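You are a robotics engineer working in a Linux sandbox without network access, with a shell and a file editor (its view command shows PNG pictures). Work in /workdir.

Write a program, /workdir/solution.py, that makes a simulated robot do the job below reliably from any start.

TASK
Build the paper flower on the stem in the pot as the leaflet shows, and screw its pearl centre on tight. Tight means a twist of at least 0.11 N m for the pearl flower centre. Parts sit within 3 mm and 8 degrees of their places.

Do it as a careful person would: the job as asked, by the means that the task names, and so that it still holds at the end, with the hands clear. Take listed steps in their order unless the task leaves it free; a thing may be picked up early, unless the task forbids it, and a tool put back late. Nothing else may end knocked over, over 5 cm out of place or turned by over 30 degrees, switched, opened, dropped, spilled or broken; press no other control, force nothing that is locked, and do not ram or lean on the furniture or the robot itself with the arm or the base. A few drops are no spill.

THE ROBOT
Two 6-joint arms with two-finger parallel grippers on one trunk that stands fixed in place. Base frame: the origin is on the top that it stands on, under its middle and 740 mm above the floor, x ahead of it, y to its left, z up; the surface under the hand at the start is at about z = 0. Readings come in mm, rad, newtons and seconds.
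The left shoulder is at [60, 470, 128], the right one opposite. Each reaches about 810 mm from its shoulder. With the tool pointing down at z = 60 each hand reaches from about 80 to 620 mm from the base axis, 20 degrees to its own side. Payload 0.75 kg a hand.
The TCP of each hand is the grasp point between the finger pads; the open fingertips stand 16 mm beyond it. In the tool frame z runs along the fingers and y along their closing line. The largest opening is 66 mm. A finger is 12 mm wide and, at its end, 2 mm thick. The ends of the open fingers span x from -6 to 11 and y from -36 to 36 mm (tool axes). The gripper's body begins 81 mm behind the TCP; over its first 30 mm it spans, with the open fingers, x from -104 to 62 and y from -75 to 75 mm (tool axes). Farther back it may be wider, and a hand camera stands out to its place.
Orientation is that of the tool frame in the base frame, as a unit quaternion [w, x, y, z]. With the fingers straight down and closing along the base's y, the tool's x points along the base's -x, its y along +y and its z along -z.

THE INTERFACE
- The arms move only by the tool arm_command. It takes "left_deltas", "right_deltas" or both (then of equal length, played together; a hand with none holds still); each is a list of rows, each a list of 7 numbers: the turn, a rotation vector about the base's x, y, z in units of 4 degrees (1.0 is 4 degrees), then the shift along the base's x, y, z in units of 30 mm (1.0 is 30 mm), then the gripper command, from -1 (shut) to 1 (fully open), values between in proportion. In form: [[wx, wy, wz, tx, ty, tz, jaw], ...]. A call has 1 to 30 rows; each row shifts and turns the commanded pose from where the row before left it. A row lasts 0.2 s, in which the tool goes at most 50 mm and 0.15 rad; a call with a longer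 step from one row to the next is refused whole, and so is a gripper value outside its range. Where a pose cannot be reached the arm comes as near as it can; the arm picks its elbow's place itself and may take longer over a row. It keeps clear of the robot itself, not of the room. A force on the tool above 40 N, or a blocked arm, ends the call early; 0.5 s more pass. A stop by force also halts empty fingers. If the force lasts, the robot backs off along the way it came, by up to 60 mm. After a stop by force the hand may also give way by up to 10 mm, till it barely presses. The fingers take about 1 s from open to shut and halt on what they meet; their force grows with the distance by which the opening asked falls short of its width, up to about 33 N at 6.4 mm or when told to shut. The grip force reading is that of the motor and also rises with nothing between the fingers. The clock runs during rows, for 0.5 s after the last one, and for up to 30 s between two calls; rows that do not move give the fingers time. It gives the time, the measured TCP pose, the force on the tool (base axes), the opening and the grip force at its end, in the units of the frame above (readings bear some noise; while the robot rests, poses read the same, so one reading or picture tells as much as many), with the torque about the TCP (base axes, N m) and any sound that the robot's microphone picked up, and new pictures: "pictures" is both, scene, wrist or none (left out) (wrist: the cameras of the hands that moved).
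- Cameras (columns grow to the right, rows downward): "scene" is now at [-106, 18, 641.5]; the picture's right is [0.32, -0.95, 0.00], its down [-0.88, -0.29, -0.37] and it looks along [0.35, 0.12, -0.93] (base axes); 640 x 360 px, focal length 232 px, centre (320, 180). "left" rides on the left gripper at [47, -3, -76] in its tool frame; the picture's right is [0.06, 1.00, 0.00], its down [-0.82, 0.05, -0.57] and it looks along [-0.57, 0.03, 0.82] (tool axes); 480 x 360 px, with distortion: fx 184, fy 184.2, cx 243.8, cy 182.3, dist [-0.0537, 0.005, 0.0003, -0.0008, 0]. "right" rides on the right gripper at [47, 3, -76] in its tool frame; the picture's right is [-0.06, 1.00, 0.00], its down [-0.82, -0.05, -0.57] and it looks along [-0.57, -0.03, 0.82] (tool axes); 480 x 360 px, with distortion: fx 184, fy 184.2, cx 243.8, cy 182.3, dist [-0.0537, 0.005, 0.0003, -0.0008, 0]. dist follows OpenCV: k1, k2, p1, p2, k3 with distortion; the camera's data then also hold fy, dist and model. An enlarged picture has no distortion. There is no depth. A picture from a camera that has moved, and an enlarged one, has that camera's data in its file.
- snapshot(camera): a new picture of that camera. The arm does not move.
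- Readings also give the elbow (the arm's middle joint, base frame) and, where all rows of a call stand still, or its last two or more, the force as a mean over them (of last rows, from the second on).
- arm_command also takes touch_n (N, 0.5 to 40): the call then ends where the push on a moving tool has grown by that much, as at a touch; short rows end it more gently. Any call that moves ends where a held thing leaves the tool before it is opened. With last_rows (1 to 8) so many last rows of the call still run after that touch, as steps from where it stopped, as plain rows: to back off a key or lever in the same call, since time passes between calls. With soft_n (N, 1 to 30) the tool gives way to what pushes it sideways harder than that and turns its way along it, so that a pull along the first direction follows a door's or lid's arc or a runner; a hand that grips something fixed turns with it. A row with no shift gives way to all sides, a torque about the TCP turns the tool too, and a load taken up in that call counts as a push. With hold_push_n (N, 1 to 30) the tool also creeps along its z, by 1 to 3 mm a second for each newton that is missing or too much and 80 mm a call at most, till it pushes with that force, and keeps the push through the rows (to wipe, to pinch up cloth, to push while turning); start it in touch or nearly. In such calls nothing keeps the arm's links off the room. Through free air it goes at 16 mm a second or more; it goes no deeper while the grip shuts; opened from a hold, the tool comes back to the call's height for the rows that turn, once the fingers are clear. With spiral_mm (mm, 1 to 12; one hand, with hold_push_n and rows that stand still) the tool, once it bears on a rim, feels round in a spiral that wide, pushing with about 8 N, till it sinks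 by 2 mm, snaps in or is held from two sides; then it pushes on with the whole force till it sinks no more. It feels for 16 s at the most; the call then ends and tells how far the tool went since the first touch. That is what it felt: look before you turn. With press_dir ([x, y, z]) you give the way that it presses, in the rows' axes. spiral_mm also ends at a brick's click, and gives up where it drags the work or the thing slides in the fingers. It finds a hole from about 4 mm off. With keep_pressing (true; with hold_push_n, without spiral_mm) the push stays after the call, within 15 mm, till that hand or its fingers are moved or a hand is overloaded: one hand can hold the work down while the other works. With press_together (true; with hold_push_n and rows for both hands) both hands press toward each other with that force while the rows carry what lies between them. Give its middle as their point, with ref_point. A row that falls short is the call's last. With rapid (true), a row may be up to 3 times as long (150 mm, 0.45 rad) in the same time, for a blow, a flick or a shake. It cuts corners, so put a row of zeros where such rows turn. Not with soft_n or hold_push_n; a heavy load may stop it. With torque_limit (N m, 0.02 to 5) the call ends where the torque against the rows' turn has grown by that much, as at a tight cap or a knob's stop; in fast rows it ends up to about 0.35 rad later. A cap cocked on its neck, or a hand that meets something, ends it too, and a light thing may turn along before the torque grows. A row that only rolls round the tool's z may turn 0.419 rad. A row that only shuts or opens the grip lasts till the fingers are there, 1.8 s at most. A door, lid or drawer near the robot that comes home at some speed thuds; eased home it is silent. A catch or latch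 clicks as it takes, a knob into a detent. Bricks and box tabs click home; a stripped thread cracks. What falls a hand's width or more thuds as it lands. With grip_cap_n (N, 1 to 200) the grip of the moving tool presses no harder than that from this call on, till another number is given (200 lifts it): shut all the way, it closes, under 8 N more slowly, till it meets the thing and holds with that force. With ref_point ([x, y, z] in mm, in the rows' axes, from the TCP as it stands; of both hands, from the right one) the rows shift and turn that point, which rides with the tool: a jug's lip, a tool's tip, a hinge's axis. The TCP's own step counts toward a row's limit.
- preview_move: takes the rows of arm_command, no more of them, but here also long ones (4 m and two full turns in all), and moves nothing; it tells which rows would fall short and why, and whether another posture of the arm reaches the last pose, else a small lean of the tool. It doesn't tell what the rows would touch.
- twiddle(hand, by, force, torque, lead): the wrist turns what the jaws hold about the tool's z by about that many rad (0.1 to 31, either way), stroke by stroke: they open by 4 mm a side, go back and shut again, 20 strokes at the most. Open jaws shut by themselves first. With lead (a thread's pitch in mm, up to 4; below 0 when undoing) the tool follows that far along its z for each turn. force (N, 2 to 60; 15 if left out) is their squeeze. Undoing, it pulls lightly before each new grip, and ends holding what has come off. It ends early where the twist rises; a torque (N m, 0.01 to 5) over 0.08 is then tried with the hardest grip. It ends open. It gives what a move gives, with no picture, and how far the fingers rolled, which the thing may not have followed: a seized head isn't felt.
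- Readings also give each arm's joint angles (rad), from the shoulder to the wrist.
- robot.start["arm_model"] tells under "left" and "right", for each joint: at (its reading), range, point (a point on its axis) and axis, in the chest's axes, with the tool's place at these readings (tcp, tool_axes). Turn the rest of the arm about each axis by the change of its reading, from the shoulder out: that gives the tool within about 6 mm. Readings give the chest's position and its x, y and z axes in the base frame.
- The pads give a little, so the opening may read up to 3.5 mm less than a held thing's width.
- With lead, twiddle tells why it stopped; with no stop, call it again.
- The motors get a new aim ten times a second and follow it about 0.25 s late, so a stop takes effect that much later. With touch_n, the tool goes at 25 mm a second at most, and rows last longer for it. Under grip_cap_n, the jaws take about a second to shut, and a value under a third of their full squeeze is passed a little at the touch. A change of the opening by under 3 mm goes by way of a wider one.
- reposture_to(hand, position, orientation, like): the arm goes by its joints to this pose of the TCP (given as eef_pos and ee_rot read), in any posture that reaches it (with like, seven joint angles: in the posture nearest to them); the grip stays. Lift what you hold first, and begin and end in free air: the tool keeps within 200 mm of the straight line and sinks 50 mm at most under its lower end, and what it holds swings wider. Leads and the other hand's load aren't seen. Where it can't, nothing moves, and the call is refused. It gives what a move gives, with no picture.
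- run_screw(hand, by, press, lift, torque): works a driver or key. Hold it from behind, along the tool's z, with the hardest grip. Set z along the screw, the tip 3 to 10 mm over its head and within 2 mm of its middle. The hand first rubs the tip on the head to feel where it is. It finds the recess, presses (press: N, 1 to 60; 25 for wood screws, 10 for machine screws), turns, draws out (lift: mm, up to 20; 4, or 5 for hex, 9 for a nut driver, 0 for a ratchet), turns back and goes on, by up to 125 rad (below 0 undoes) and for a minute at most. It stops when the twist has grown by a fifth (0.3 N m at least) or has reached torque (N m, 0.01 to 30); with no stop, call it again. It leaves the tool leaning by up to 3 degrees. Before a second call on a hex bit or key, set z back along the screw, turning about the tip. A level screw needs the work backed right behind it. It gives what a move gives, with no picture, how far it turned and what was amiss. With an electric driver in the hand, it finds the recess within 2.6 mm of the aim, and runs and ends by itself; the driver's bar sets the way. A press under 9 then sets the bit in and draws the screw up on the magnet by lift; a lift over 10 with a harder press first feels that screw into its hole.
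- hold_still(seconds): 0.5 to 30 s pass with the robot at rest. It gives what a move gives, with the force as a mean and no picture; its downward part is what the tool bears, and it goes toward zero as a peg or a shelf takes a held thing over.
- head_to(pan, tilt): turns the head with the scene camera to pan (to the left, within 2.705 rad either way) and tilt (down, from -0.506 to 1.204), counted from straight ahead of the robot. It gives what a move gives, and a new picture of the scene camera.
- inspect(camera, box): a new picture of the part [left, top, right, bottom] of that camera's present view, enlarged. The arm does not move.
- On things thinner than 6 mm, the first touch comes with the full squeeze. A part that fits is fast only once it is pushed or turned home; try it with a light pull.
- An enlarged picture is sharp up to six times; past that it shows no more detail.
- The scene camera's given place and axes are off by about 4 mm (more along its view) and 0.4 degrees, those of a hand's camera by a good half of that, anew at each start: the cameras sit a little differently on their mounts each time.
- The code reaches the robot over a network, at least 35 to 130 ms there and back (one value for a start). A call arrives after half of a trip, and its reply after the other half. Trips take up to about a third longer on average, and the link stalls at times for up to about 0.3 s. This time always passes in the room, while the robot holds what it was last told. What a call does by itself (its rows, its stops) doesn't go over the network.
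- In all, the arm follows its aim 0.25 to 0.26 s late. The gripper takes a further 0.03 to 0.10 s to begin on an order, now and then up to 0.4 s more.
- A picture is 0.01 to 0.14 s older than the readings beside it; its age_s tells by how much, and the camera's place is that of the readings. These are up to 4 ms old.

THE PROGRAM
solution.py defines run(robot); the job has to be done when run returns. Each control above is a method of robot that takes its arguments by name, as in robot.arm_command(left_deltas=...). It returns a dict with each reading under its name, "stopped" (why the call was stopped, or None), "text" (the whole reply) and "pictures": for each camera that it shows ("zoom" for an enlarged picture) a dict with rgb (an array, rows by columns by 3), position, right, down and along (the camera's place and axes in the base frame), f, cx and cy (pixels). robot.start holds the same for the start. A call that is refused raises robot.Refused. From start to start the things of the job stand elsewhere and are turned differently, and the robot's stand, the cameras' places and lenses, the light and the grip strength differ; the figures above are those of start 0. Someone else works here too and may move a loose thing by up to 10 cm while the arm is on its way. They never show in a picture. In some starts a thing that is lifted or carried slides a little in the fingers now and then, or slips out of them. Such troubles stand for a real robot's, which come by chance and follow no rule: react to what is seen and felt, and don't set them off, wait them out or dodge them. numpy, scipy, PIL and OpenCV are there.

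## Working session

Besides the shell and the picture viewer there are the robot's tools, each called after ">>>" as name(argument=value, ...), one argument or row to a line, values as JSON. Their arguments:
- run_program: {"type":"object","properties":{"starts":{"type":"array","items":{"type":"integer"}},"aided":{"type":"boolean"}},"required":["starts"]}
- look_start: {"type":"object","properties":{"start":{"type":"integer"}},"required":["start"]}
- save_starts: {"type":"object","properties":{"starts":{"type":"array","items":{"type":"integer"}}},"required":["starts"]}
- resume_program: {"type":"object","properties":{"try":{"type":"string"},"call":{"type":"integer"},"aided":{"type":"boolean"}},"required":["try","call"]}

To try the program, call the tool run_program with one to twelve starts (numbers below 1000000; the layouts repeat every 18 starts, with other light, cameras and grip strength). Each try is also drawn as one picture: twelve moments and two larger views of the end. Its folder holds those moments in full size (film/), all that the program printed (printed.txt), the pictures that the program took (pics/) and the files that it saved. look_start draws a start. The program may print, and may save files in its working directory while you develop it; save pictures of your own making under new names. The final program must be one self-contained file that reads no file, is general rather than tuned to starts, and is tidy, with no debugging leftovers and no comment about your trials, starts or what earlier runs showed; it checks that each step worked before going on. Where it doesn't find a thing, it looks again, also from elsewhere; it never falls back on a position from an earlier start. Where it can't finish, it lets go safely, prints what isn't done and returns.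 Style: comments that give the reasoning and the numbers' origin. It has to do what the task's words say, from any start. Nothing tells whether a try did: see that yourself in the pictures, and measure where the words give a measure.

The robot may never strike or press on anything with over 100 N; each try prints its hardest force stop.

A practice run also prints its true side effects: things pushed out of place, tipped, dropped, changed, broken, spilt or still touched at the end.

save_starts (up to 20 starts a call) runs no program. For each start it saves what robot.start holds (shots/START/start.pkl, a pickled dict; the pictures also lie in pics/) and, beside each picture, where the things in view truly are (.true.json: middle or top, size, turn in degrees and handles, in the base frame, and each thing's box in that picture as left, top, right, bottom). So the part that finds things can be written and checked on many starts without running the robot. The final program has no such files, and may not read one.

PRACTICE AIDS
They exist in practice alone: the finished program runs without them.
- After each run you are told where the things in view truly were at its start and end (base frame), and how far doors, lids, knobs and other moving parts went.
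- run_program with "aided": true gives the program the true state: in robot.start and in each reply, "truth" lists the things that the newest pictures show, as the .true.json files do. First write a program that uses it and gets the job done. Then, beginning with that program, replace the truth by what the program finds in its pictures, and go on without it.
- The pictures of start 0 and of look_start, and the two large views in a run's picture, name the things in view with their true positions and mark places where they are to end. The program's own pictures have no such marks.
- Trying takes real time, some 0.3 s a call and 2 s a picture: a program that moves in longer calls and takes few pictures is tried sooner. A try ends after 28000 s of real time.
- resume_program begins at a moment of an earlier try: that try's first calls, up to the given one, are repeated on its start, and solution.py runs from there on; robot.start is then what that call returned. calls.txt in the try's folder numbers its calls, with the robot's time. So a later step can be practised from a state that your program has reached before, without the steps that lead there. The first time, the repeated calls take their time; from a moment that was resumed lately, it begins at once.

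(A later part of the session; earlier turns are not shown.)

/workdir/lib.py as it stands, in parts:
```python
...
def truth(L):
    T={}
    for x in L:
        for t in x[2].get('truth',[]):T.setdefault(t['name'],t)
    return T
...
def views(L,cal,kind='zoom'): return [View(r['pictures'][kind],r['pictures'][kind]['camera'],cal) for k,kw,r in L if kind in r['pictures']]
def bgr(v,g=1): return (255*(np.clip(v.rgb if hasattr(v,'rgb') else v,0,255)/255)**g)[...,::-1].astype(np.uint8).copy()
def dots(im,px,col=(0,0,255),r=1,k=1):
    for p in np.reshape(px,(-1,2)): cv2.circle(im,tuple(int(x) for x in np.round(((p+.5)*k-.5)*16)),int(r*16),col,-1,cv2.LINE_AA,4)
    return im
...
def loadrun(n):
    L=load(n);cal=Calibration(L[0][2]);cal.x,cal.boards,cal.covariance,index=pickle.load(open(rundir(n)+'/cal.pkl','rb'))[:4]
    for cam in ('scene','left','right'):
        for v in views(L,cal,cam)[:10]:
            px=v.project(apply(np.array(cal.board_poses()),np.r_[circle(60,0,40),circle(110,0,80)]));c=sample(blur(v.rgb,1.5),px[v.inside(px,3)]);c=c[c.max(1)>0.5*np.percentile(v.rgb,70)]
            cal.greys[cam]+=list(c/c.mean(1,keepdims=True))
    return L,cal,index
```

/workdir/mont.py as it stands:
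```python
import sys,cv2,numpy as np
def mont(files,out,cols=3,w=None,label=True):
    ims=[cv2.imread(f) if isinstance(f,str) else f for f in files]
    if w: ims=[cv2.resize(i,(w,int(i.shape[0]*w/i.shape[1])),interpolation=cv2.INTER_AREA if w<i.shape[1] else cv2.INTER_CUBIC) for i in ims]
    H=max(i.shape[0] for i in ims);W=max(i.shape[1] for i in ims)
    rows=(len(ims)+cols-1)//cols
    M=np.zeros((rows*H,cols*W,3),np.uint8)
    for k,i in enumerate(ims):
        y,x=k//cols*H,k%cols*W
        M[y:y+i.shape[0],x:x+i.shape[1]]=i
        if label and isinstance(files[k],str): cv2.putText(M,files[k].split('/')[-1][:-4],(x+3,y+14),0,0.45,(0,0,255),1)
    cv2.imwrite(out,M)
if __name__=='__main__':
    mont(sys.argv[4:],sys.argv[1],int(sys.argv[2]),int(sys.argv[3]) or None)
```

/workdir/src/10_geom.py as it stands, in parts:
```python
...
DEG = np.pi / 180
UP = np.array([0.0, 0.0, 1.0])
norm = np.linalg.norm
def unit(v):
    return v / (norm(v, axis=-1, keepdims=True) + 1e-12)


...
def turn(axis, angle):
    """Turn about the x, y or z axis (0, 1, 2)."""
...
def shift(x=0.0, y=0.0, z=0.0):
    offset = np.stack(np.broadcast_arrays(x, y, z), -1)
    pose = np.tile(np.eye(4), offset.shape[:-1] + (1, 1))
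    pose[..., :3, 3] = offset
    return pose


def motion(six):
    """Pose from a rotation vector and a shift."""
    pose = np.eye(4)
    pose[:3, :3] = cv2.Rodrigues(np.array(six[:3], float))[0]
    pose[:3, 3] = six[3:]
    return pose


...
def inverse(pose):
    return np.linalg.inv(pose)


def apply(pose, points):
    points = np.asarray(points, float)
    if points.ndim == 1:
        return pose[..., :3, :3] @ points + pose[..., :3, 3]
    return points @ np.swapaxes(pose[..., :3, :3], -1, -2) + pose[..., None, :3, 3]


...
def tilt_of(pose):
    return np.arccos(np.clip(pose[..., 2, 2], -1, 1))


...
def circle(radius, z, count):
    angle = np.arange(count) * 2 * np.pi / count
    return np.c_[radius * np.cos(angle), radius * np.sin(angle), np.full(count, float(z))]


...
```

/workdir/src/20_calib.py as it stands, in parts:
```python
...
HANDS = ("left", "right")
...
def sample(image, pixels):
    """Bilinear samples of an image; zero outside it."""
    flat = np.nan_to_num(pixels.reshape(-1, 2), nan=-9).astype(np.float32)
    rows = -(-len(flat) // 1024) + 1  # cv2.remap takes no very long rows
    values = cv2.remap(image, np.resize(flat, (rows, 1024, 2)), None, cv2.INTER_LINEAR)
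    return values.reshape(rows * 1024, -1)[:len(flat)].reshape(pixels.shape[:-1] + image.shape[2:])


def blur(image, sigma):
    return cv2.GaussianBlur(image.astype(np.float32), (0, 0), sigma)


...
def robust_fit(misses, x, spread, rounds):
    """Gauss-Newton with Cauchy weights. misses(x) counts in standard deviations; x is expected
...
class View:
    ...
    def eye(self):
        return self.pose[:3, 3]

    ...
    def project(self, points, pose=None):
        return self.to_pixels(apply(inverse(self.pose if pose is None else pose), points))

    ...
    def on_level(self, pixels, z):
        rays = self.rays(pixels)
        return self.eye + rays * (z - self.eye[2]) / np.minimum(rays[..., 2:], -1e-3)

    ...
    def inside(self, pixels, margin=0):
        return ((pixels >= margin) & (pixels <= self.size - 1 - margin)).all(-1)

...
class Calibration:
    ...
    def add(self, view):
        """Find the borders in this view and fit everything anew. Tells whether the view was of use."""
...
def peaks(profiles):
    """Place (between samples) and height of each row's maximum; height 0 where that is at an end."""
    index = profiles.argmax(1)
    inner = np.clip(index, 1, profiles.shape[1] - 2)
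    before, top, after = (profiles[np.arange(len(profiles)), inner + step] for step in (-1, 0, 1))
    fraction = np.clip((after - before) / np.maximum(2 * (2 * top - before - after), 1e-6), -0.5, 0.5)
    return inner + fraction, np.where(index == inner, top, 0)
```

View /tmp/m.png

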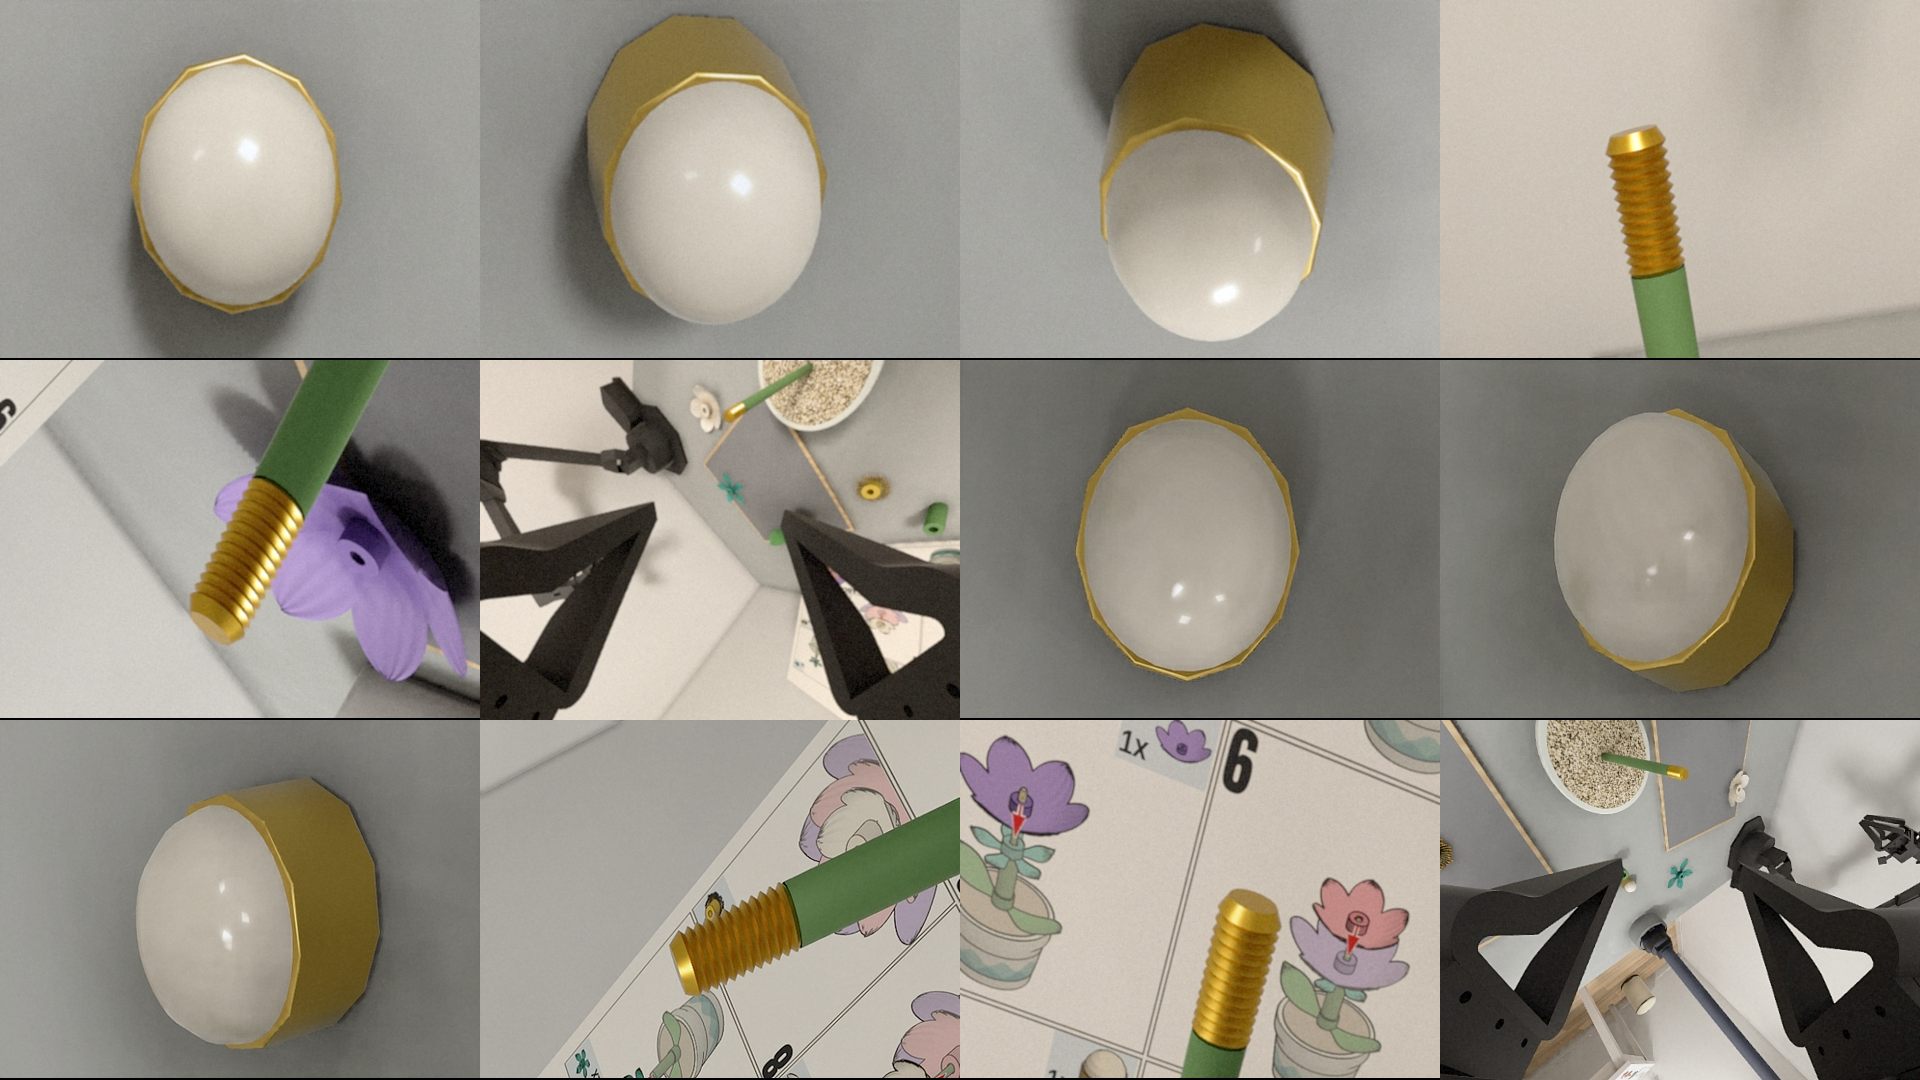

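```bash
cd /workdir && cat > src/40_shapes.py <<'E'


# ------------------------------------------------------------------------------------------------
# The things of the job, and how their poses are read from pictures.
# Sizes and colours (hue in degrees, saturation) were measured in close-up pictures.
# ------------------------------------------------------------------------------------------------

GREEN, GOLD, BRASS, CREAM, GRAVEL = (104, 0.5), (43, 0.65), (41, 1.1), (38, 0.1), (40, 0.16)
HOLE = 4.53  # radius of the hole in every hub
STEM_RADIUS, STEM_TOP, THREAD_LENGTH = 4.0, 198.0, 15.5
POT_RADIUS, POT_TOP, SOIL_RADIUS, SOIL_TOP = 60.0, 80.0, 53.0, 70.0

# A piece of outline: points, points just ahead of them (anticlockwise round the inside, as the eye
# sees it), the inside's colour (None: brighter than outside), and how true the model is there (mm).
Line = namedtuple("Line", "points ahead colour spread")
Sighting = namedtuple("Sighting", "pose quality")


def rim(radius, z, count, colour, spread, sense=1):
    points = circle(radius, z, count)
    return Line(points, apply(turn(2, 0.01 * sense), points), colour, spread)


def piece(line, keep):
    return line._replace(points=line.points[keep], ahead=line.ahead[keep])


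def silhouette(corners, eye, count, colour, spread):
    """The outline of a convex body, given by points of its surface."""
    rays = corners - eye
    along = unit(rays.mean(0))
    right = unit(np.cross(along, [0.3, 0.5, 0.1]))
    flat = 1000 * rays @ np.array([right, np.cross(right, along)]).T / (rays @ along)[:, None]
    loop = cv2.convexHull(flat.astype(np.float32), returnPoints=False)[:, 0]
    loop = np.r_[loop, loop[0]]
    way = np.r_[0, np.cumsum(norm(np.diff(flat[loop], axis=0), axis=1))]
    points, ahead = (np.array([np.interp((np.arange(count) + lead) * way[-1] / count, way, values)
                               for values in corners[loop].T]).T for lead in (0.4, 0.45))
    return Line(points, ahead, colour, spread)


def lathe(profile, count=48):
    return np.concatenate([circle(radius, z, count) for radius, z in profile])


def tilts(angle, count):
    return [turn(2, heading) @ turn(1, angle) @ turn(2, -heading) for heading in np.arange(count) * 2 * np.pi / count]


class Part:
    """A loose part. Its own z runs up its hole, from the lower face."""

    radius = height = 12.0  # of the hub, by which it is held
    fold = 1  # it looks the same so many times in a turn
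    cell = 1.2  # grain of the coarse search (mm)

    def __init__(self, name, colour, span):
        self.name, self.colour, self.span = name, colour, span

    @property
    def middle(self):
        return UP * self.height / 2

    def lying(self, attitude):
        """Its pose, so turned, on a level surface through the origin."""
        lowest = apply(attitude, lathe([(self.radius, 0), (self.radius, self.height)]) - self.middle)[:, 2].min()
        return shift(z=-lowest) @ attitude @ shift(*-self.middle)

    def end_face(self, eye):
        """Hole and edge of the end that shows."""
        z, sense = (self.height, 1) if eye[2] > self.height / 2 else (0, -1)
        if abs(unit(eye - UP * z)[2]) < 0.3:
            return []
        return [rim(HOLE, z, 32, None, 0.1, -sense), rim(self.radius, z, 48, None, 0.1, sense)]


class Ring(Part):
    """A hub with leaves or petals. edge: points (outward, sideways, up) along one side of a petal, to its tip."""

    def __init__(self, name, colour, fold, edge):
        super().__init__(name, colour, edge[-1][0])
        self.fold, self.cell = fold, 1.0 + self.span / 80
        spline, round_about = CubicSpline(np.linspace(0, 1, len(edge)), edge), turn(2, np.arange(fold) * 2 * np.pi / fold)
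        shares = np.linspace(0.05, 0.92, 48 // fold)
        self.petals = [apply(round_about, np.r_[spline(shares - lead), spline(shares + lead) * [1, -1, 1]]).reshape(-1, 3)
                       for lead in (0, 0.01)]
        outward, width, up = max(edge, key=lambda point: point[1])
        blades = apply(round_about, [[outward, 0, up / 2], [self.span - 0.8 * width, 0, up / 2]]).reshape(-1, 3)
        self.balls = np.r_[[[0, 0, 4, 14]], np.c_[blades, np.full(2 * fold, width)]]

    def lines(self, eye):
        points, ahead = self.petals if eye[2] > 0 else self.petals[::-1]
        return self.end_face(eye) + [Line(points, ahead, self.colour, 1.0)]  # petals differ by a millimetre or two

    def attitudes(self):
        return [lean @ turn(2, yaw) for lean in [np.eye(4), turn(0, np.pi)] + tilts(16 * DEG, 6)
                for yaw in np.arange(0, 360 / self.fold, 10) * DEG]


class Sleeve(Part):
    radius, height = 10.0, 45.0
    balls = np.array([[0, 0, z, 13] for z in (8, 22, 37)], float)

    def lines(self, eye):
        return self.end_face(eye) + [silhouette(lathe([(10, 0), (10, 45)]), eye, 70, self.colour, 0.25)]

    def attitudes(self):
        return [np.eye(4)] + tilts(15 * DEG, 6) + tilts(90 * DEG, 24)[:12]


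class Pearl(Part):
    """A white dome on a twelve-sided gold band."""

    radius, height, fold, cell = 13.5, 13.0, 12, 0.8
    balls = np.array([[0, 0, 10, 17]], float)
    BAND = lathe([(14, 0), (14, 13)], 12)
    DOME = lathe([(12.8 * np.cos(angle), 13 + 12 * np.sin(angle)) for angle in np.arange(0, 90, 8) * DEG])

    def lines(self, eye):
        whole = silhouette(np.r_[self.BAND, self.DOME], eye, 90, GOLD, 0.15)
        on_band = whole.points[:, 2] < self.height + 0.1
        if eye[2] > self.height:
            return [piece(whole, on_band), silhouette(self.DOME, eye, 60, None, 0.15)]
        return [piece(whole, on_band), piece(whole._replace(colour=None), ~on_band)]

    def attitudes(self):
        return [np.eye(4), turn(2, 15 * DEG)] + tilts(20 * DEG, 8) + tilts(90 * DEG, 16)


LEAVES = Ring("leaf pair", (114, 0.6), 2, [(21.9, 9.5, 1.1), (35.5, 16.8, 2.4), (47.7, 21.4, 6.2),
                                           (61.4, 20.8, 11.7), (74.7, 11.8, 17.2), (83.5, 0, 22.3)])
SLEEVE = Sleeve("sleeve", GREEN, 16.0)
CALYX = Ring("calyx", (170, 0.65), 5, [(19, 7.5, 1.1), (25, 10, 1.2), (31.5, 11.8, 1.9),
                                       (38.1, 10.5, 3.4), (43.6, 6.5, 4.9), (49.2, 0, 6.8)])
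PURPLE = Ring("purple ring", (-97, 0.4), 6, [(46, 25.5, 11.4), (51.2, 25.1, 15.1), (59.4, 21.9, 19.7),
                                             (67.3, 15, 24.3), (71.6, 6.7, 26.8), (72.7, 0, 28.2)])
PINK = Ring("pink ring", (-5, 0.45), 6, [(37.5, 20.5, 8.1), (43.4, 19.6, 11.5), (48.2, 17.2, 14.3),
                                         (51.8, 13.8, 16.6), (55.4, 8.8, 18.9), (57.9, 0, 20.8)])
WHITE = Ring("white ring", CREAM, 5, [(26.2, 17.8, 3), (31.5, 17, 5.8), (35.2, 15.1, 8),
                                      (38, 12.3, 9.8), (40.7, 7.5, 11.8), (42.2, 0, 12.8)])
STAMENS = Ring("stamen ring", (44, 0.75), 12, [(20.3, 5.4, 5), (20.8, 2.7, 5), (21, 0, 5)])
PEARL = Pearl("pearl", CREAM, 14.0)
PARTS = (LEAVES, SLEEVE, CALYX, PURPLE, PINK, WHITE, STAMENS, PEARL)  # the leaflet's steps 2 to 9


def outward(pixels, ahead):
    return unit(ahead - pixels)[:, ::-1] * [-1, 1]


def coarse_search(view, shape, poses, reach):
    """Slide each of these poses up to reach across a level plan of the view. Best first."""
    centre, cell = apply(poses[0], shape.middle), shape.cell
    outlines = []
    for pose in poses:
        lines = [line for line in shape.lines(apply(inverse(pose), view.eye)) if len(line.points)]
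        outlines.append([(line.colour, *((view.on_level(view.project(apply(pose, points)), centre[2]) - centre)[:, :2] / cell
                                         for points in line[:2])) for line in lines])
    size = int(max(abs(points).max() for outline in outlines for _, points, _ in outline)) + 4
    slack = int(reach / cell)
    steps = np.arange(-size - slack, size + slack + 1) * cell
    pixels = view.project(centre + np.stack(np.meshgrid(steps, steps, 0, indexing="ij"), -1)[:, :, 0])
    plans = {colour: blur(sample(view.layer(colour), np.clip(pixels, 0, view.size - 1)), 0.8)
             for outline in outlines for colour, _, _ in outline}
    found = []
    for pose, outline in zip(poses, outlines):
        stencils = {colour: np.zeros((2 * size + 1,) * 2, np.float32) for colour, _, _ in outline}
        for colour, points, ahead in outline:
            for side in (-1, 1):  # a plan is a picture's mirror image, so outward() points inward here
                cells = np.round(points + 1.5 * side * outward(points, ahead)).astype(int) + size
                np.add.at(stencils[colour], tuple(cells.T), side * (0.6 if colour is None else 1))
        scores = sum(cv2.matchTemplate(plans[colour], stencil, cv2.TM_CCORR) for colour, stencil in stencils.items())
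        _, score, _, (j, i) = cv2.minMaxLoc(scores)
        count = sum(len(points) for _, points, _ in outline)
        found.append(Sighting(shift((i - slack) * cell, (j - slack) * cell) @ pose, score / count))
    return sorted(found, key=lambda sighting: -sighting.quality)


def find_edges(view, line, pose, offset, reach):
    """For each point of a line, the strongest edge across it: pixels, normals, and which were found."""
    pixels, ahead = (view.project(apply(pose, points)) + offset for points in line[:2])
    normals, layer = outward(pixels, ahead), view.layer(line.colour)
    profiles = sample(layer, pixels[:, None] + normals[:, None] * np.arange(-reach - 1, reach + 2.0)[:, None])
    nearness = 1 - 0.5 * np.linspace(-1, 1, 2 * reach + 1) ** 2
    places, heights = peaks((profiles[:, :-2] - profiles[:, 2:]) * nearness)
    edges = pixels + normals * (places - reach)[:, None]
    hidden = (sample(view.black, pixels - 4 * normals) > 0.5) | ~view.inside(pixels, reach + 2)
    return edges, normals, (heights > (0.035 if line.colour is None else 0.15)) & ~hidden, hidden


def fit_outline(views, shape, pose, spread, reaches=(2.5, 1.2, 0.6)):
    """Refine a pose by the edges in some views. spread: how far it may have to turn about, and shift along,
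    the base's axes. The quality is the share of the unhidden outline that lies on an edge."""
    pivot = shift(*apply(pose, shape.middle))
    scales = [view.scale(pivot[:3, 3]) for view in views]
    # Each further view may lie a little aside of the first, since the calibration is not perfect.
    aside = [1e-3] + [1.5 if view.camera != views[0].camera else 0.05 for view in views[1:]]
    spread = np.r_[spread, np.repeat(np.multiply(aside, scales), 2)]
    x = np.zeros(len(spread))

    def posed(x):
        return pivot @ motion(x[:6]) @ inverse(pivot) @ pose

    def misses(x):
        now = posed(x)
        return np.concatenate([((view.project(apply(now, points)) + offset - edges) * normals).sum(1)
                               for view, offset, (points, edges, normals) in zip(views, x[6:].reshape(-1, 2), matches)])

    for reach in reaches:
        matches, shown, total = [], 0, 0
        for view, scale, offset in zip(views, scales, x[6:].reshape(-1, 2)):
            pieces = []
            for line in shape.lines(apply(inverse(posed(x)), view.eye)):
                span = int(max(reach, 2.5 * line.spread) * scale) + 2
                edges, normals, found, hidden = find_edges(view, line, posed(x), offset, span)
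                sigma = norm([line.spread * scale, (reach - reaches[-1]) * scale / 4, 0.3])
                pieces.append([line.points[found], edges[found], normals[found] / sigma])
                shown, total = shown + (~hidden).sum(), total + len(hidden)
            matches.append([np.concatenate(column) for column in zip(*pieces)])
        x, _ = robust_fit(misses, x, spread, 4)
    return Sighting(posed(x), (abs(misses(x)) < 2).sum() / max(shown, 0.4 * total))
E
cat > /tmp/a.py <<'E'
from lib import *
NAMES=dict(zip(['green paper leaf pair','green stem sleeve','teal paper calyx','large purple petal ring','pink petal ring','small white petal ring','yellow stamen ring','pearl flower centre'],PARTS))
ims=[]
for n in ('10.1','10.2','10.14'):
  L,cal,index=loadrun(n);V=views(L,cal);T=truth(L)
  for name,p in NAMES.items():
    vs=[v for v,x in zip(V,index) if x[0]==name];c=np.r_[T[name]['centre'][:2],T[name]['foot_top_z'][0]];o=[];t0=time.time()
    for v in vs:
        F=coarse_search(v,p,[shift(c[0]+10,c[1]-7,3)@p.lying(a) for a in p.attitudes()],25)
        s=max([fit_outline([v],p,f.pose,[.2,.2,.2,5,5,4]) for f in F[:3]],key=lambda s:s.quality)
        o.append(f'{F[0].quality:.2f}/{s.quality:.2f} t{tilt_of(s.pose)/DEG:4.1f} z{s.pose[2,3]-c[2]:4.1f}')
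    s=fit_outline(vs[1:],p,s.pose,[.2,.2,.2,5,5,4])
    print(n,p.name[:6].ljust(6),' | '.join(o),f'|| {s.quality:.2f} t{tilt_of(s.pose)/DEG:4.1f}',s.pose[:3,3]-c,round(time.time()-t0,1))
    if p in(PEARL,STAMENS,SLEEVE) and n=='10.1':
      for v in vs: ims.append(dots(bgr(v),v.project(apply(s.pose,np.concatenate([l.points for l in p.lines(apply(inverse(s.pose),v.eye))]))),r=1.2))
mont(ims,'/tmp/m.png',4,420)
E
./py /tmp/a.py
```

```text
10.1 leaf p 0.64/0.89 t 0.7 z-1.7 | 0.64/0.93 t 2.0 z-0.3 | 0.71/0.91 t 1.3 z-0.7 | 0.56/0.86 t 0.9 z-0.6 || 0.90 t 1.0 [-0.84 -0.59 -0.18] 2.2
10.1 sleeve 0.53/0.81 t 1.9 z 4.9 | 0.48/0.76 t 0.3 z-1.0 | 0.44/0.33 t99.9 z19.8 | 0.60/0.93 t 0.9 z 0.3 || 0.79 t 0.3 [ 0.4  -0.25 -0.31] 0.4
10.1 calyx  0.69/0.98 t 0.4 z-1.3 | 0.70/0.98 t 1.8 z-0.1 | 0.73/0.96 t 0.5 z-1.1 | 0.64/0.95 t 0.3 z-0.7 || 0.96 t 0.5 [-1.33 -4.6  -0.77] 0.9
10.1 purple 0.64/0.96 t 1.0 z-6.0 | 0.64/0.99 t 2.4 z 0.4 | 0.57/0.92 t 0.3 z-0.8 | 0.57/0.94 t 0.5 z-0.6 || 0.93 t 0.2 [ 1.66  0.97 -0.77] 1.0
10.1 pink r 0.60/0.97 t 0.8 z 0.7 | 0.58/0.99 t 2.8 z-0.7 | 0.45/0.95 t 0.3 z-0.9 | 0.43/0.98 t 0.5 z-1.4 || 0.96 t 0.3 [ 0.1   1.35 -0.69] 0.9
10.1 white  0.62/1.00 t 1.1 z 4.1 | 0.62/0.98 t 2.1 z-2.0 | 0.53/0.97 t 0.4 z-1.9 | 0.47/0.89 t 0.4 z-2.4 || 0.93 t 0.6 [-0.87 -2.7  -2.  ] 1.0
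10.1 stamen 0.60/0.93 t 1.9 z 9.5 | 0.67/0.94 t178.7 z13.7 | 0.59/0.74 t176.3 z20.6 | 0.59/0.76 t 2.8 z 8.0 || 0.40 t 3.4 [-7.61 -2.55  7.77] 0.4
10.1 pearl  0.38/0.63 t 3.8 z 6.2 | 0.33/0.91 t 3.1 z 0.1 | 0.38/0.83 t 0.5 z-0.4 | 0.36/0.82 t 2.2 z-0.7 || 0.86 t 0.6 [-0.38  0.35 -0.88] 0.5
10.2 leaf p 0.49/0.88 t 0.6 z 1.3 | 0.62/0.95 t 0.8 z-0.9 | 0.60/0.99 t 1.1 z-4.2 | 0.59/0.98 t 0.4 z-3.7 || 0.88 t 0.8 [-3.34 -4.34 -1.39] 2.3
10.2 sleeve 0.52/0.80 t 1.0 z 1.0 | 0.49/0.77 t 0.0 z-2.4 | 0.51/0.77 t 0.6 z 0.9 | 0.66/0.45 t 5.5 z 2.2 || 0.78 t 0.2 [-1.87 -1.92 -1.58] 0.4
10.2 calyx  0.59/0.97 t 0.6 z 1.5 | 0.57/0.94 t 1.0 z-0.6 | 0.52/0.91 t 0.5 z-1.2 | 0.53/0.94 t 0.4 z-1.2 || 0.93 t 0.5 [ 1.94 -2.51 -1.09] 0.9
10.2 purple 0.58/0.94 t 1.0 z-2.2 | 0.62/0.99 t 2.2 z-1.5 | 0.54/0.96 t 0.2 z-2.0 | 0.54/0.98 t 1.1 z-1.0 || 0.95 t 0.2 [ 0.18 -3.27 -1.41] 0.9
10.2 pink r 0.60/0.95 t 0.9 z-1.4 | 0.59/1.00 t 1.6 z-0.3 | 0.52/0.94 t 0.5 z-1.5 | 0.47/0.85 t 0.7 z-1.7 || 0.89 t 0.6 [-0.27 -1.2  -0.12] 0.9
10.2 white  0.55/0.96 t 0.8 z 3.0 | 0.60/0.97 t 1.0 z-0.5 | 0.55/0.98 t 0.6 z-0.4 | 0.49/0.97 t 0.6 z-0.3 || 0.95 t 0.5 [-2.18 -0.94  0.  ] 0.9
10.2 stamen 0.61/0.85 t 1.7 z 5.9 | 0.63/0.89 t177.6 z12.2 | 0.56/0.83 t178.7 z16.8 | 0.49/0.85 t 1.4 z 1.8 || 0.88 t 0.5 [-1.14 -1.28 -0.33] 0.4
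10.2 pearl  0.40/0.65 t 4.2 z 7.4 | 0.39/0.92 t 1.2 z 0.9 | 0.44/0.80 t 3.6 z 2.2 | 0.41/0.92 t 2.2 z 0.2 || 0.89 t 2.2 [-1.26 -1.6   0.41] 0.5
10.14 leaf p 0.66/0.90 t 0.4 z-1.1 | 0.66/0.97 t 2.0 z-1.5 | 0.68/0.92 t 1.2 z-1.0 | 0.64/0.86 t 0.9 z-0.8 || 0.88 t 0.6 [-2.86 -1.45 -0.37] 2.2
10.14 sleeve 0.60/0.81 t 1.1 z-0.8 | 0.61/0.77 t 0.2 z-1.0 | 0.52/0.77 t 0.4 z-0.9 | 0.57/0.81 t 0.2 z-0.3 || 0.75 t 0.2 [-3.38  0.27 -0.22] 0.4
10.14 calyx  0.63/0.97 t 0.9 z-0.8 | 0.58/0.93 t 2.4 z-0.4 | 0.60/0.92 t 1.2 z-0.6 | 0.58/0.93 t 0.5 z-0.9 || 0.91 t 1.2 [-3.81 -6.55 -0.3 ] 0.9
10.14 purple 0.55/0.93 t 1.1 z-4.5 | 0.62/0.97 t 2.8 z-0.2 | 0.55/0.90 t 0.1 z-1.5 | 0.52/0.96 t 0.1 z-0.4 || 0.95 t 0.4 [-3.27  0.84 -0.47] 1.0
10.14 pink r 0.73/0.97 t 0.6 z 1.2 | 0.63/1.00 t 1.4 z-0.2 | 0.52/0.97 t 0.5 z-0.9 | 0.47/0.96 t 0.6 z-1.0 || 0.98 t 0.4 [-3.63  0.03 -0.68] 0.9
10.14 white  0.62/0.98 t 0.6 z 4.3 | 0.67/0.99 t 0.6 z-0.9 | 0.50/0.91 t 0.3 z-2.4 | 0.53/0.94 t 0.1 z-2.2 || 0.90 t 0.9 [-1.37 -2.34 -1.22] 1.0
10.14 stamen 0.60/0.90 t 1.7 z 7.4 | 0.67/0.91 t176.7 z12.9 | 0.55/0.80 t178.6 z15.5 | 0.44/0.83 t179.7 z13.5 || 0.85 t179.8 [-2.91  0.78 11.84] 0.4
10.14 pearl  0.48/0.79 t 2.9 z-0.9 | 0.31/0.79 t 7.2 z 0.9 | 0.38/0.73 t 3.6 z 2.2 | 0.43/0.84 t102.5 z14.0 || 0.49 t104.7 [-1.61  9.61 13.95] 0.5
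```

View /tmp/m.png

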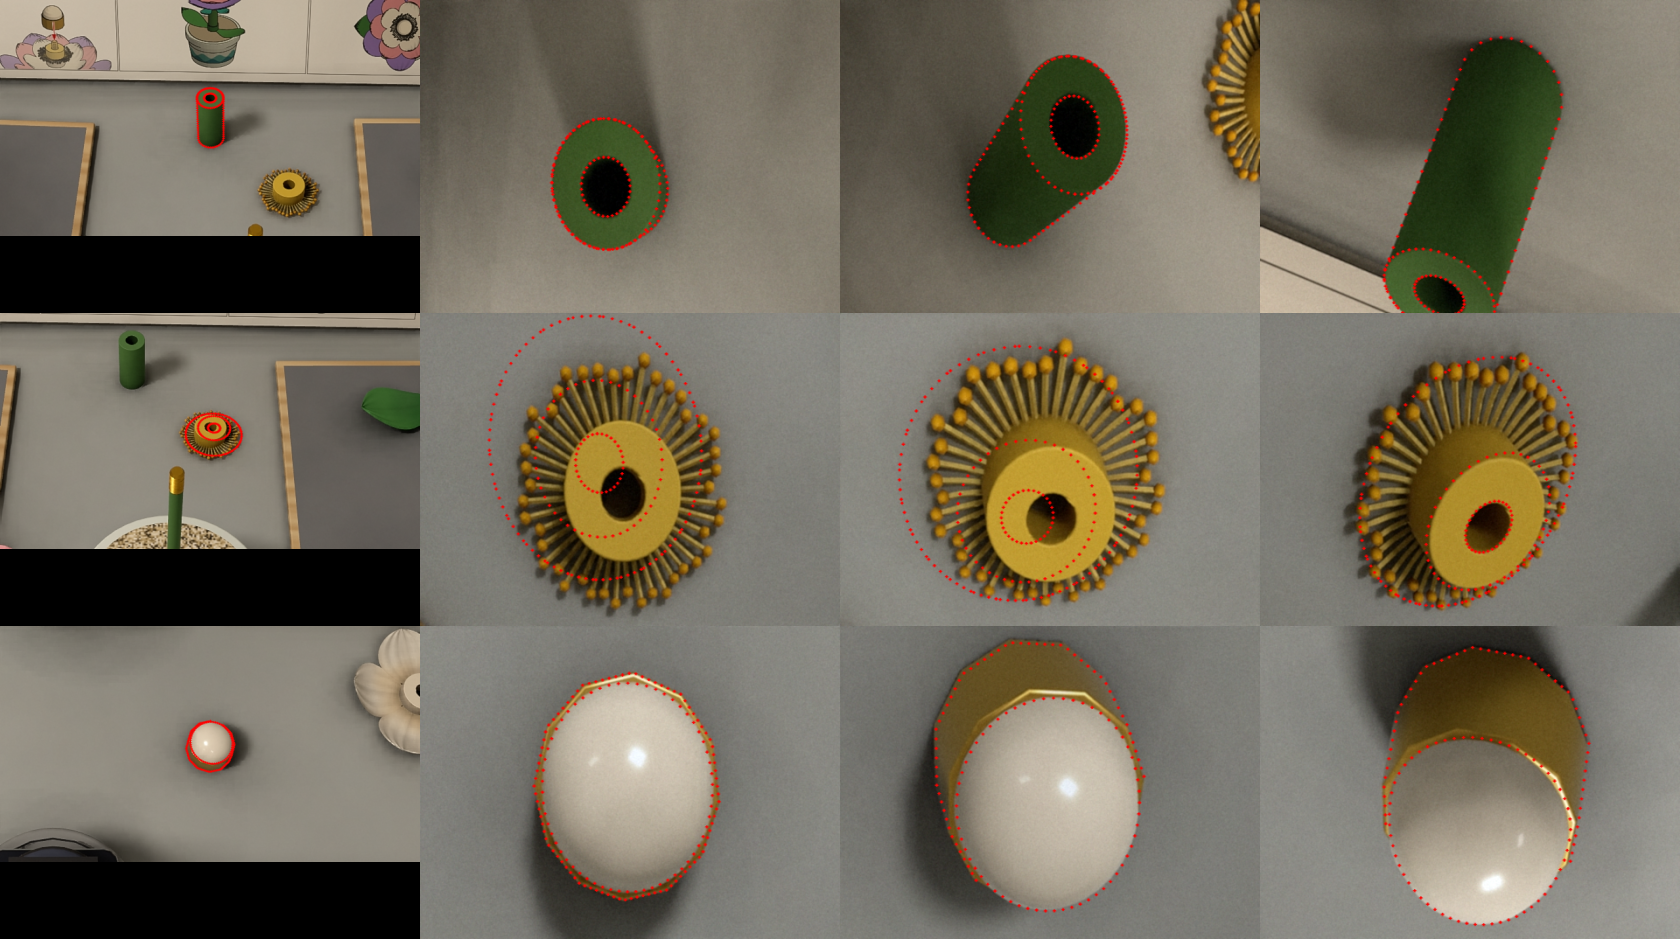

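```bash
cd /workdir && cat >> lib.py <<'E'
NAMES=dict(zip(['green paper leaf pair','green stem sleeve','teal paper calyx','large purple petal ring','pink petal ring','small white petal ring','yellow stamen ring','pearl flower centre'],PARTS))
def show(v,p,pose,g=.8,col=(0,0,255),im=None):
    return dots(bgr(v,g) if im is None else im,v.project(apply(pose,np.concatenate([l.points for l in p.lines(apply(inverse(pose),v.eye))]))),col,r=1.2)
E
cat > /tmp/a.py <<'E'
from lib import *
R={n:loadrun(n) for n in ('10.1','10.2','10.14')}
VV={n:views(R[n][0],R[n][1]) for n in R}
def dims(S,lines,d0,sp,psp,reaches=(1.5,.8,.6)):
    nd=len(d0);x=np.zeros(nd+6*len(S))
    def L(x,i):
        v,pose=S[i];P=pose@motion(x[nd+6*i:nd+6*i+6]);return P,lines(d0+x[:nd],apply(inverse(pose),v.eye))
    for reach in reaches:
        E=[]
        for i,(v,pose) in enumerate(S):
            P,ls=L(x,i);E.append([find_edges(v,l,P,0,int(max(reach,2.5*l.spread)*v.scale(pose[:3,3]))+2) for l in ls])
        def miss(x):
            o=[]
            for i,(v,pose) in enumerate(S):
                P,ls=L(x,i);o+=[((v.project(apply(P,l.points))-e)*n).sum(1)[f]/(l.spread*v.scale(pose[:3,3])+.1) for l,(e,n,f,_) in zip(ls,E[i])]
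            return np.concatenate(o)
        x,_=robust_fit(miss,x,np.r_[sp,np.tile(psp,len(S))],3)
    print(d0+x[:nd],np.percentile(abs(miss(x)),[50,90]),x[nd+5::6])
    return [dots(bgr(v,.8),v.project(apply(L(x,i)[0],np.concatenate([l.points for l in L(x,i)[1]]))),r=1.2) for i,(v,_) in enumerate(S)]
def poses(name,p):
    S=[]
    for n in R:
        T=truth(R[n][0]);c=np.r_[T[name]['centre'][:2],T[name]['foot_top_z'][0]-.7]
        vs=[v for v,x in zip(VV[n],R[n][2]) if x[0]==name][1:]
        f=coarse_search(vs[0],p,[shift(*c)@turn(2,a*DEG) for a in(0,10,20)],15)[0]
        s=fit_outline(vs,p,f.pose,[.002,.002,.2,5,5,1]);S+=[(v,s.pose) for v in vs]
    return S
def pl(d,eye):
    a=np.arctan2(eye[1],eye[0]);o=[]
    D=lathe([(d[2]*np.cos(t),d[3]+d[4]*np.sin(t)) for t in np.arange(0,90,8)*DEG]);o.append(silhouette(D,eye,60,None,.15))
    for z,sg in((0,1),(d[1],-1)):
        c=circle(d[0],z,12);e=np.roll(c,-1,0);l=Line(np.r_[c*.7+e*.3,c*.3+e*.7],np.r_[c*.69+e*.31,c*.29+e*.71],GOLD,.15)
        m=np.tile(unit(((c+e)/2)[:,:2])@eye[:2]-13.5,2)*sg>20;o.append(piece(l,m))
    return [l for l in o if len(l.points)]
ims=dims(poses('pearl flower centre',PEARL),pl,np.array([14,13,12.8,13,12.]),[1]*5,[.003,.003,.05,1,1,.7])[1:9:2]
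ims+=dims(poses('yellow stamen ring',STAMENS),lambda d,eye:STAMENS.end_face(eye)+[rim(d[0],d[1],96,STAMENS.colour,1.)],np.array([21,4.]),[2,3],[.003,.003,.001,1,1,.7])[1:9:2]
def sl(d,eye):
    return [silhouette(lathe([(d[0],-d[1]),(d[0],-d[2]),(d[3],0)]),eye,70,BRASS,.15)]
class St:
    middle=UP*-7;cell=.5
    def lines(s,eye): return sl([4,15.5,1.5,3],eye)
S=[]
for n in R:
    T=truth(R[n][0]);c=np.r_[T['weighted flower pot']['centre'][:2],197]
    for h in HANDS:
        vs=[v for v,x in zip(VV[n],R[n][2]) if x==('tip',h)]
        f=coarse_search(vs[0],St(),[shift(*c)],12)[0];s=fit_outline(vs,St(),f.pose,[.001,.001,.001,3,3,3],(4,2,1,.6));print(n,h,len(vs),s.pose[:3,3],s.quality);S+=[(v,s.pose) for v in vs]
ims+=dims(S,sl,np.array([4,15.5,1.5,3]),[1]*4,[.003,.003,.001,.5,.5,.5])[1:9:2]
def ptl(d,eye):
    far=circle(1,0,60)[:,:2]@unit(eye[:2])
    return [piece(rim(d[0],d[1],60,GRAVEL,.5),far<-.2),piece(rim(d[2],d[3],60,GRAVEL,.5),far>.3),rim(d[4],d[3],60,None,.4),piece(rim(4,d[1],60,GREEN,.3),far>.3),silhouette(lathe([(4,182.5),(4,196.5),(3,198)]),eye,50,BRASS,.15)]
S=[]
for n in R:
    T=truth(R[n][0]);c=np.r_[T['weighted flower pot']['centre'][:2],198];v=VV[n][9]
    S.append((v,coarse_search(v,St(),[shift(*c)],12)[0].pose@shift(z=-198)))
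ims+=dims(S,ptl,np.array([53,70,54,80,60.]),[3,5,3,5,1],[.001,.001,.001,2,2,.01],(5,3,1.5))
mont(ims,'/tmp/m.png',4,420)
E
./py /tmp/a.py
```

```text
[14.12 12.92 13.04 12.93 11.51] [0.67 3.18] [-0.81 -0.87  0.44 -1.59  1.38  0.08  1.27 -0.66  0.75]
[21.98  3.29] [0.55 1.63] [-0.13  0.1  -0.18 -0.46 -0.2   0.31  0.14  0.39  0.13]
10.1 left 3 [238.03 -15.41 197.92] 0.6476190476190476
10.1 right 3 [237.33 -17.21 197.34] 0.7333333333333333
10.2 left 3 [397.3   5.7 197.4] 0.7904761904761904
10.2 right 3 [397.72   3.62 196.88] 0.8714285714285714
10.14 left 3 [212.25 -81.97 197.66] 0.7714285714285715
10.14 right 3 [211.88 -82.32 196.41] 0.8238095238095238
[ 3.8  15.47  1.58  3.08] [0.4  1.67] [ 0.25  0.15 -0.37  0.05  0.64 -0.43  0.75  0.41  0.05  1.09  0.86 -0.35  0.79  0.98 -0.71  1.12  0.57 -0.29]
[51.37 73.53 52.82 68.59 59.87] [0.63 3.  ] [-0. -0. -0.]
```

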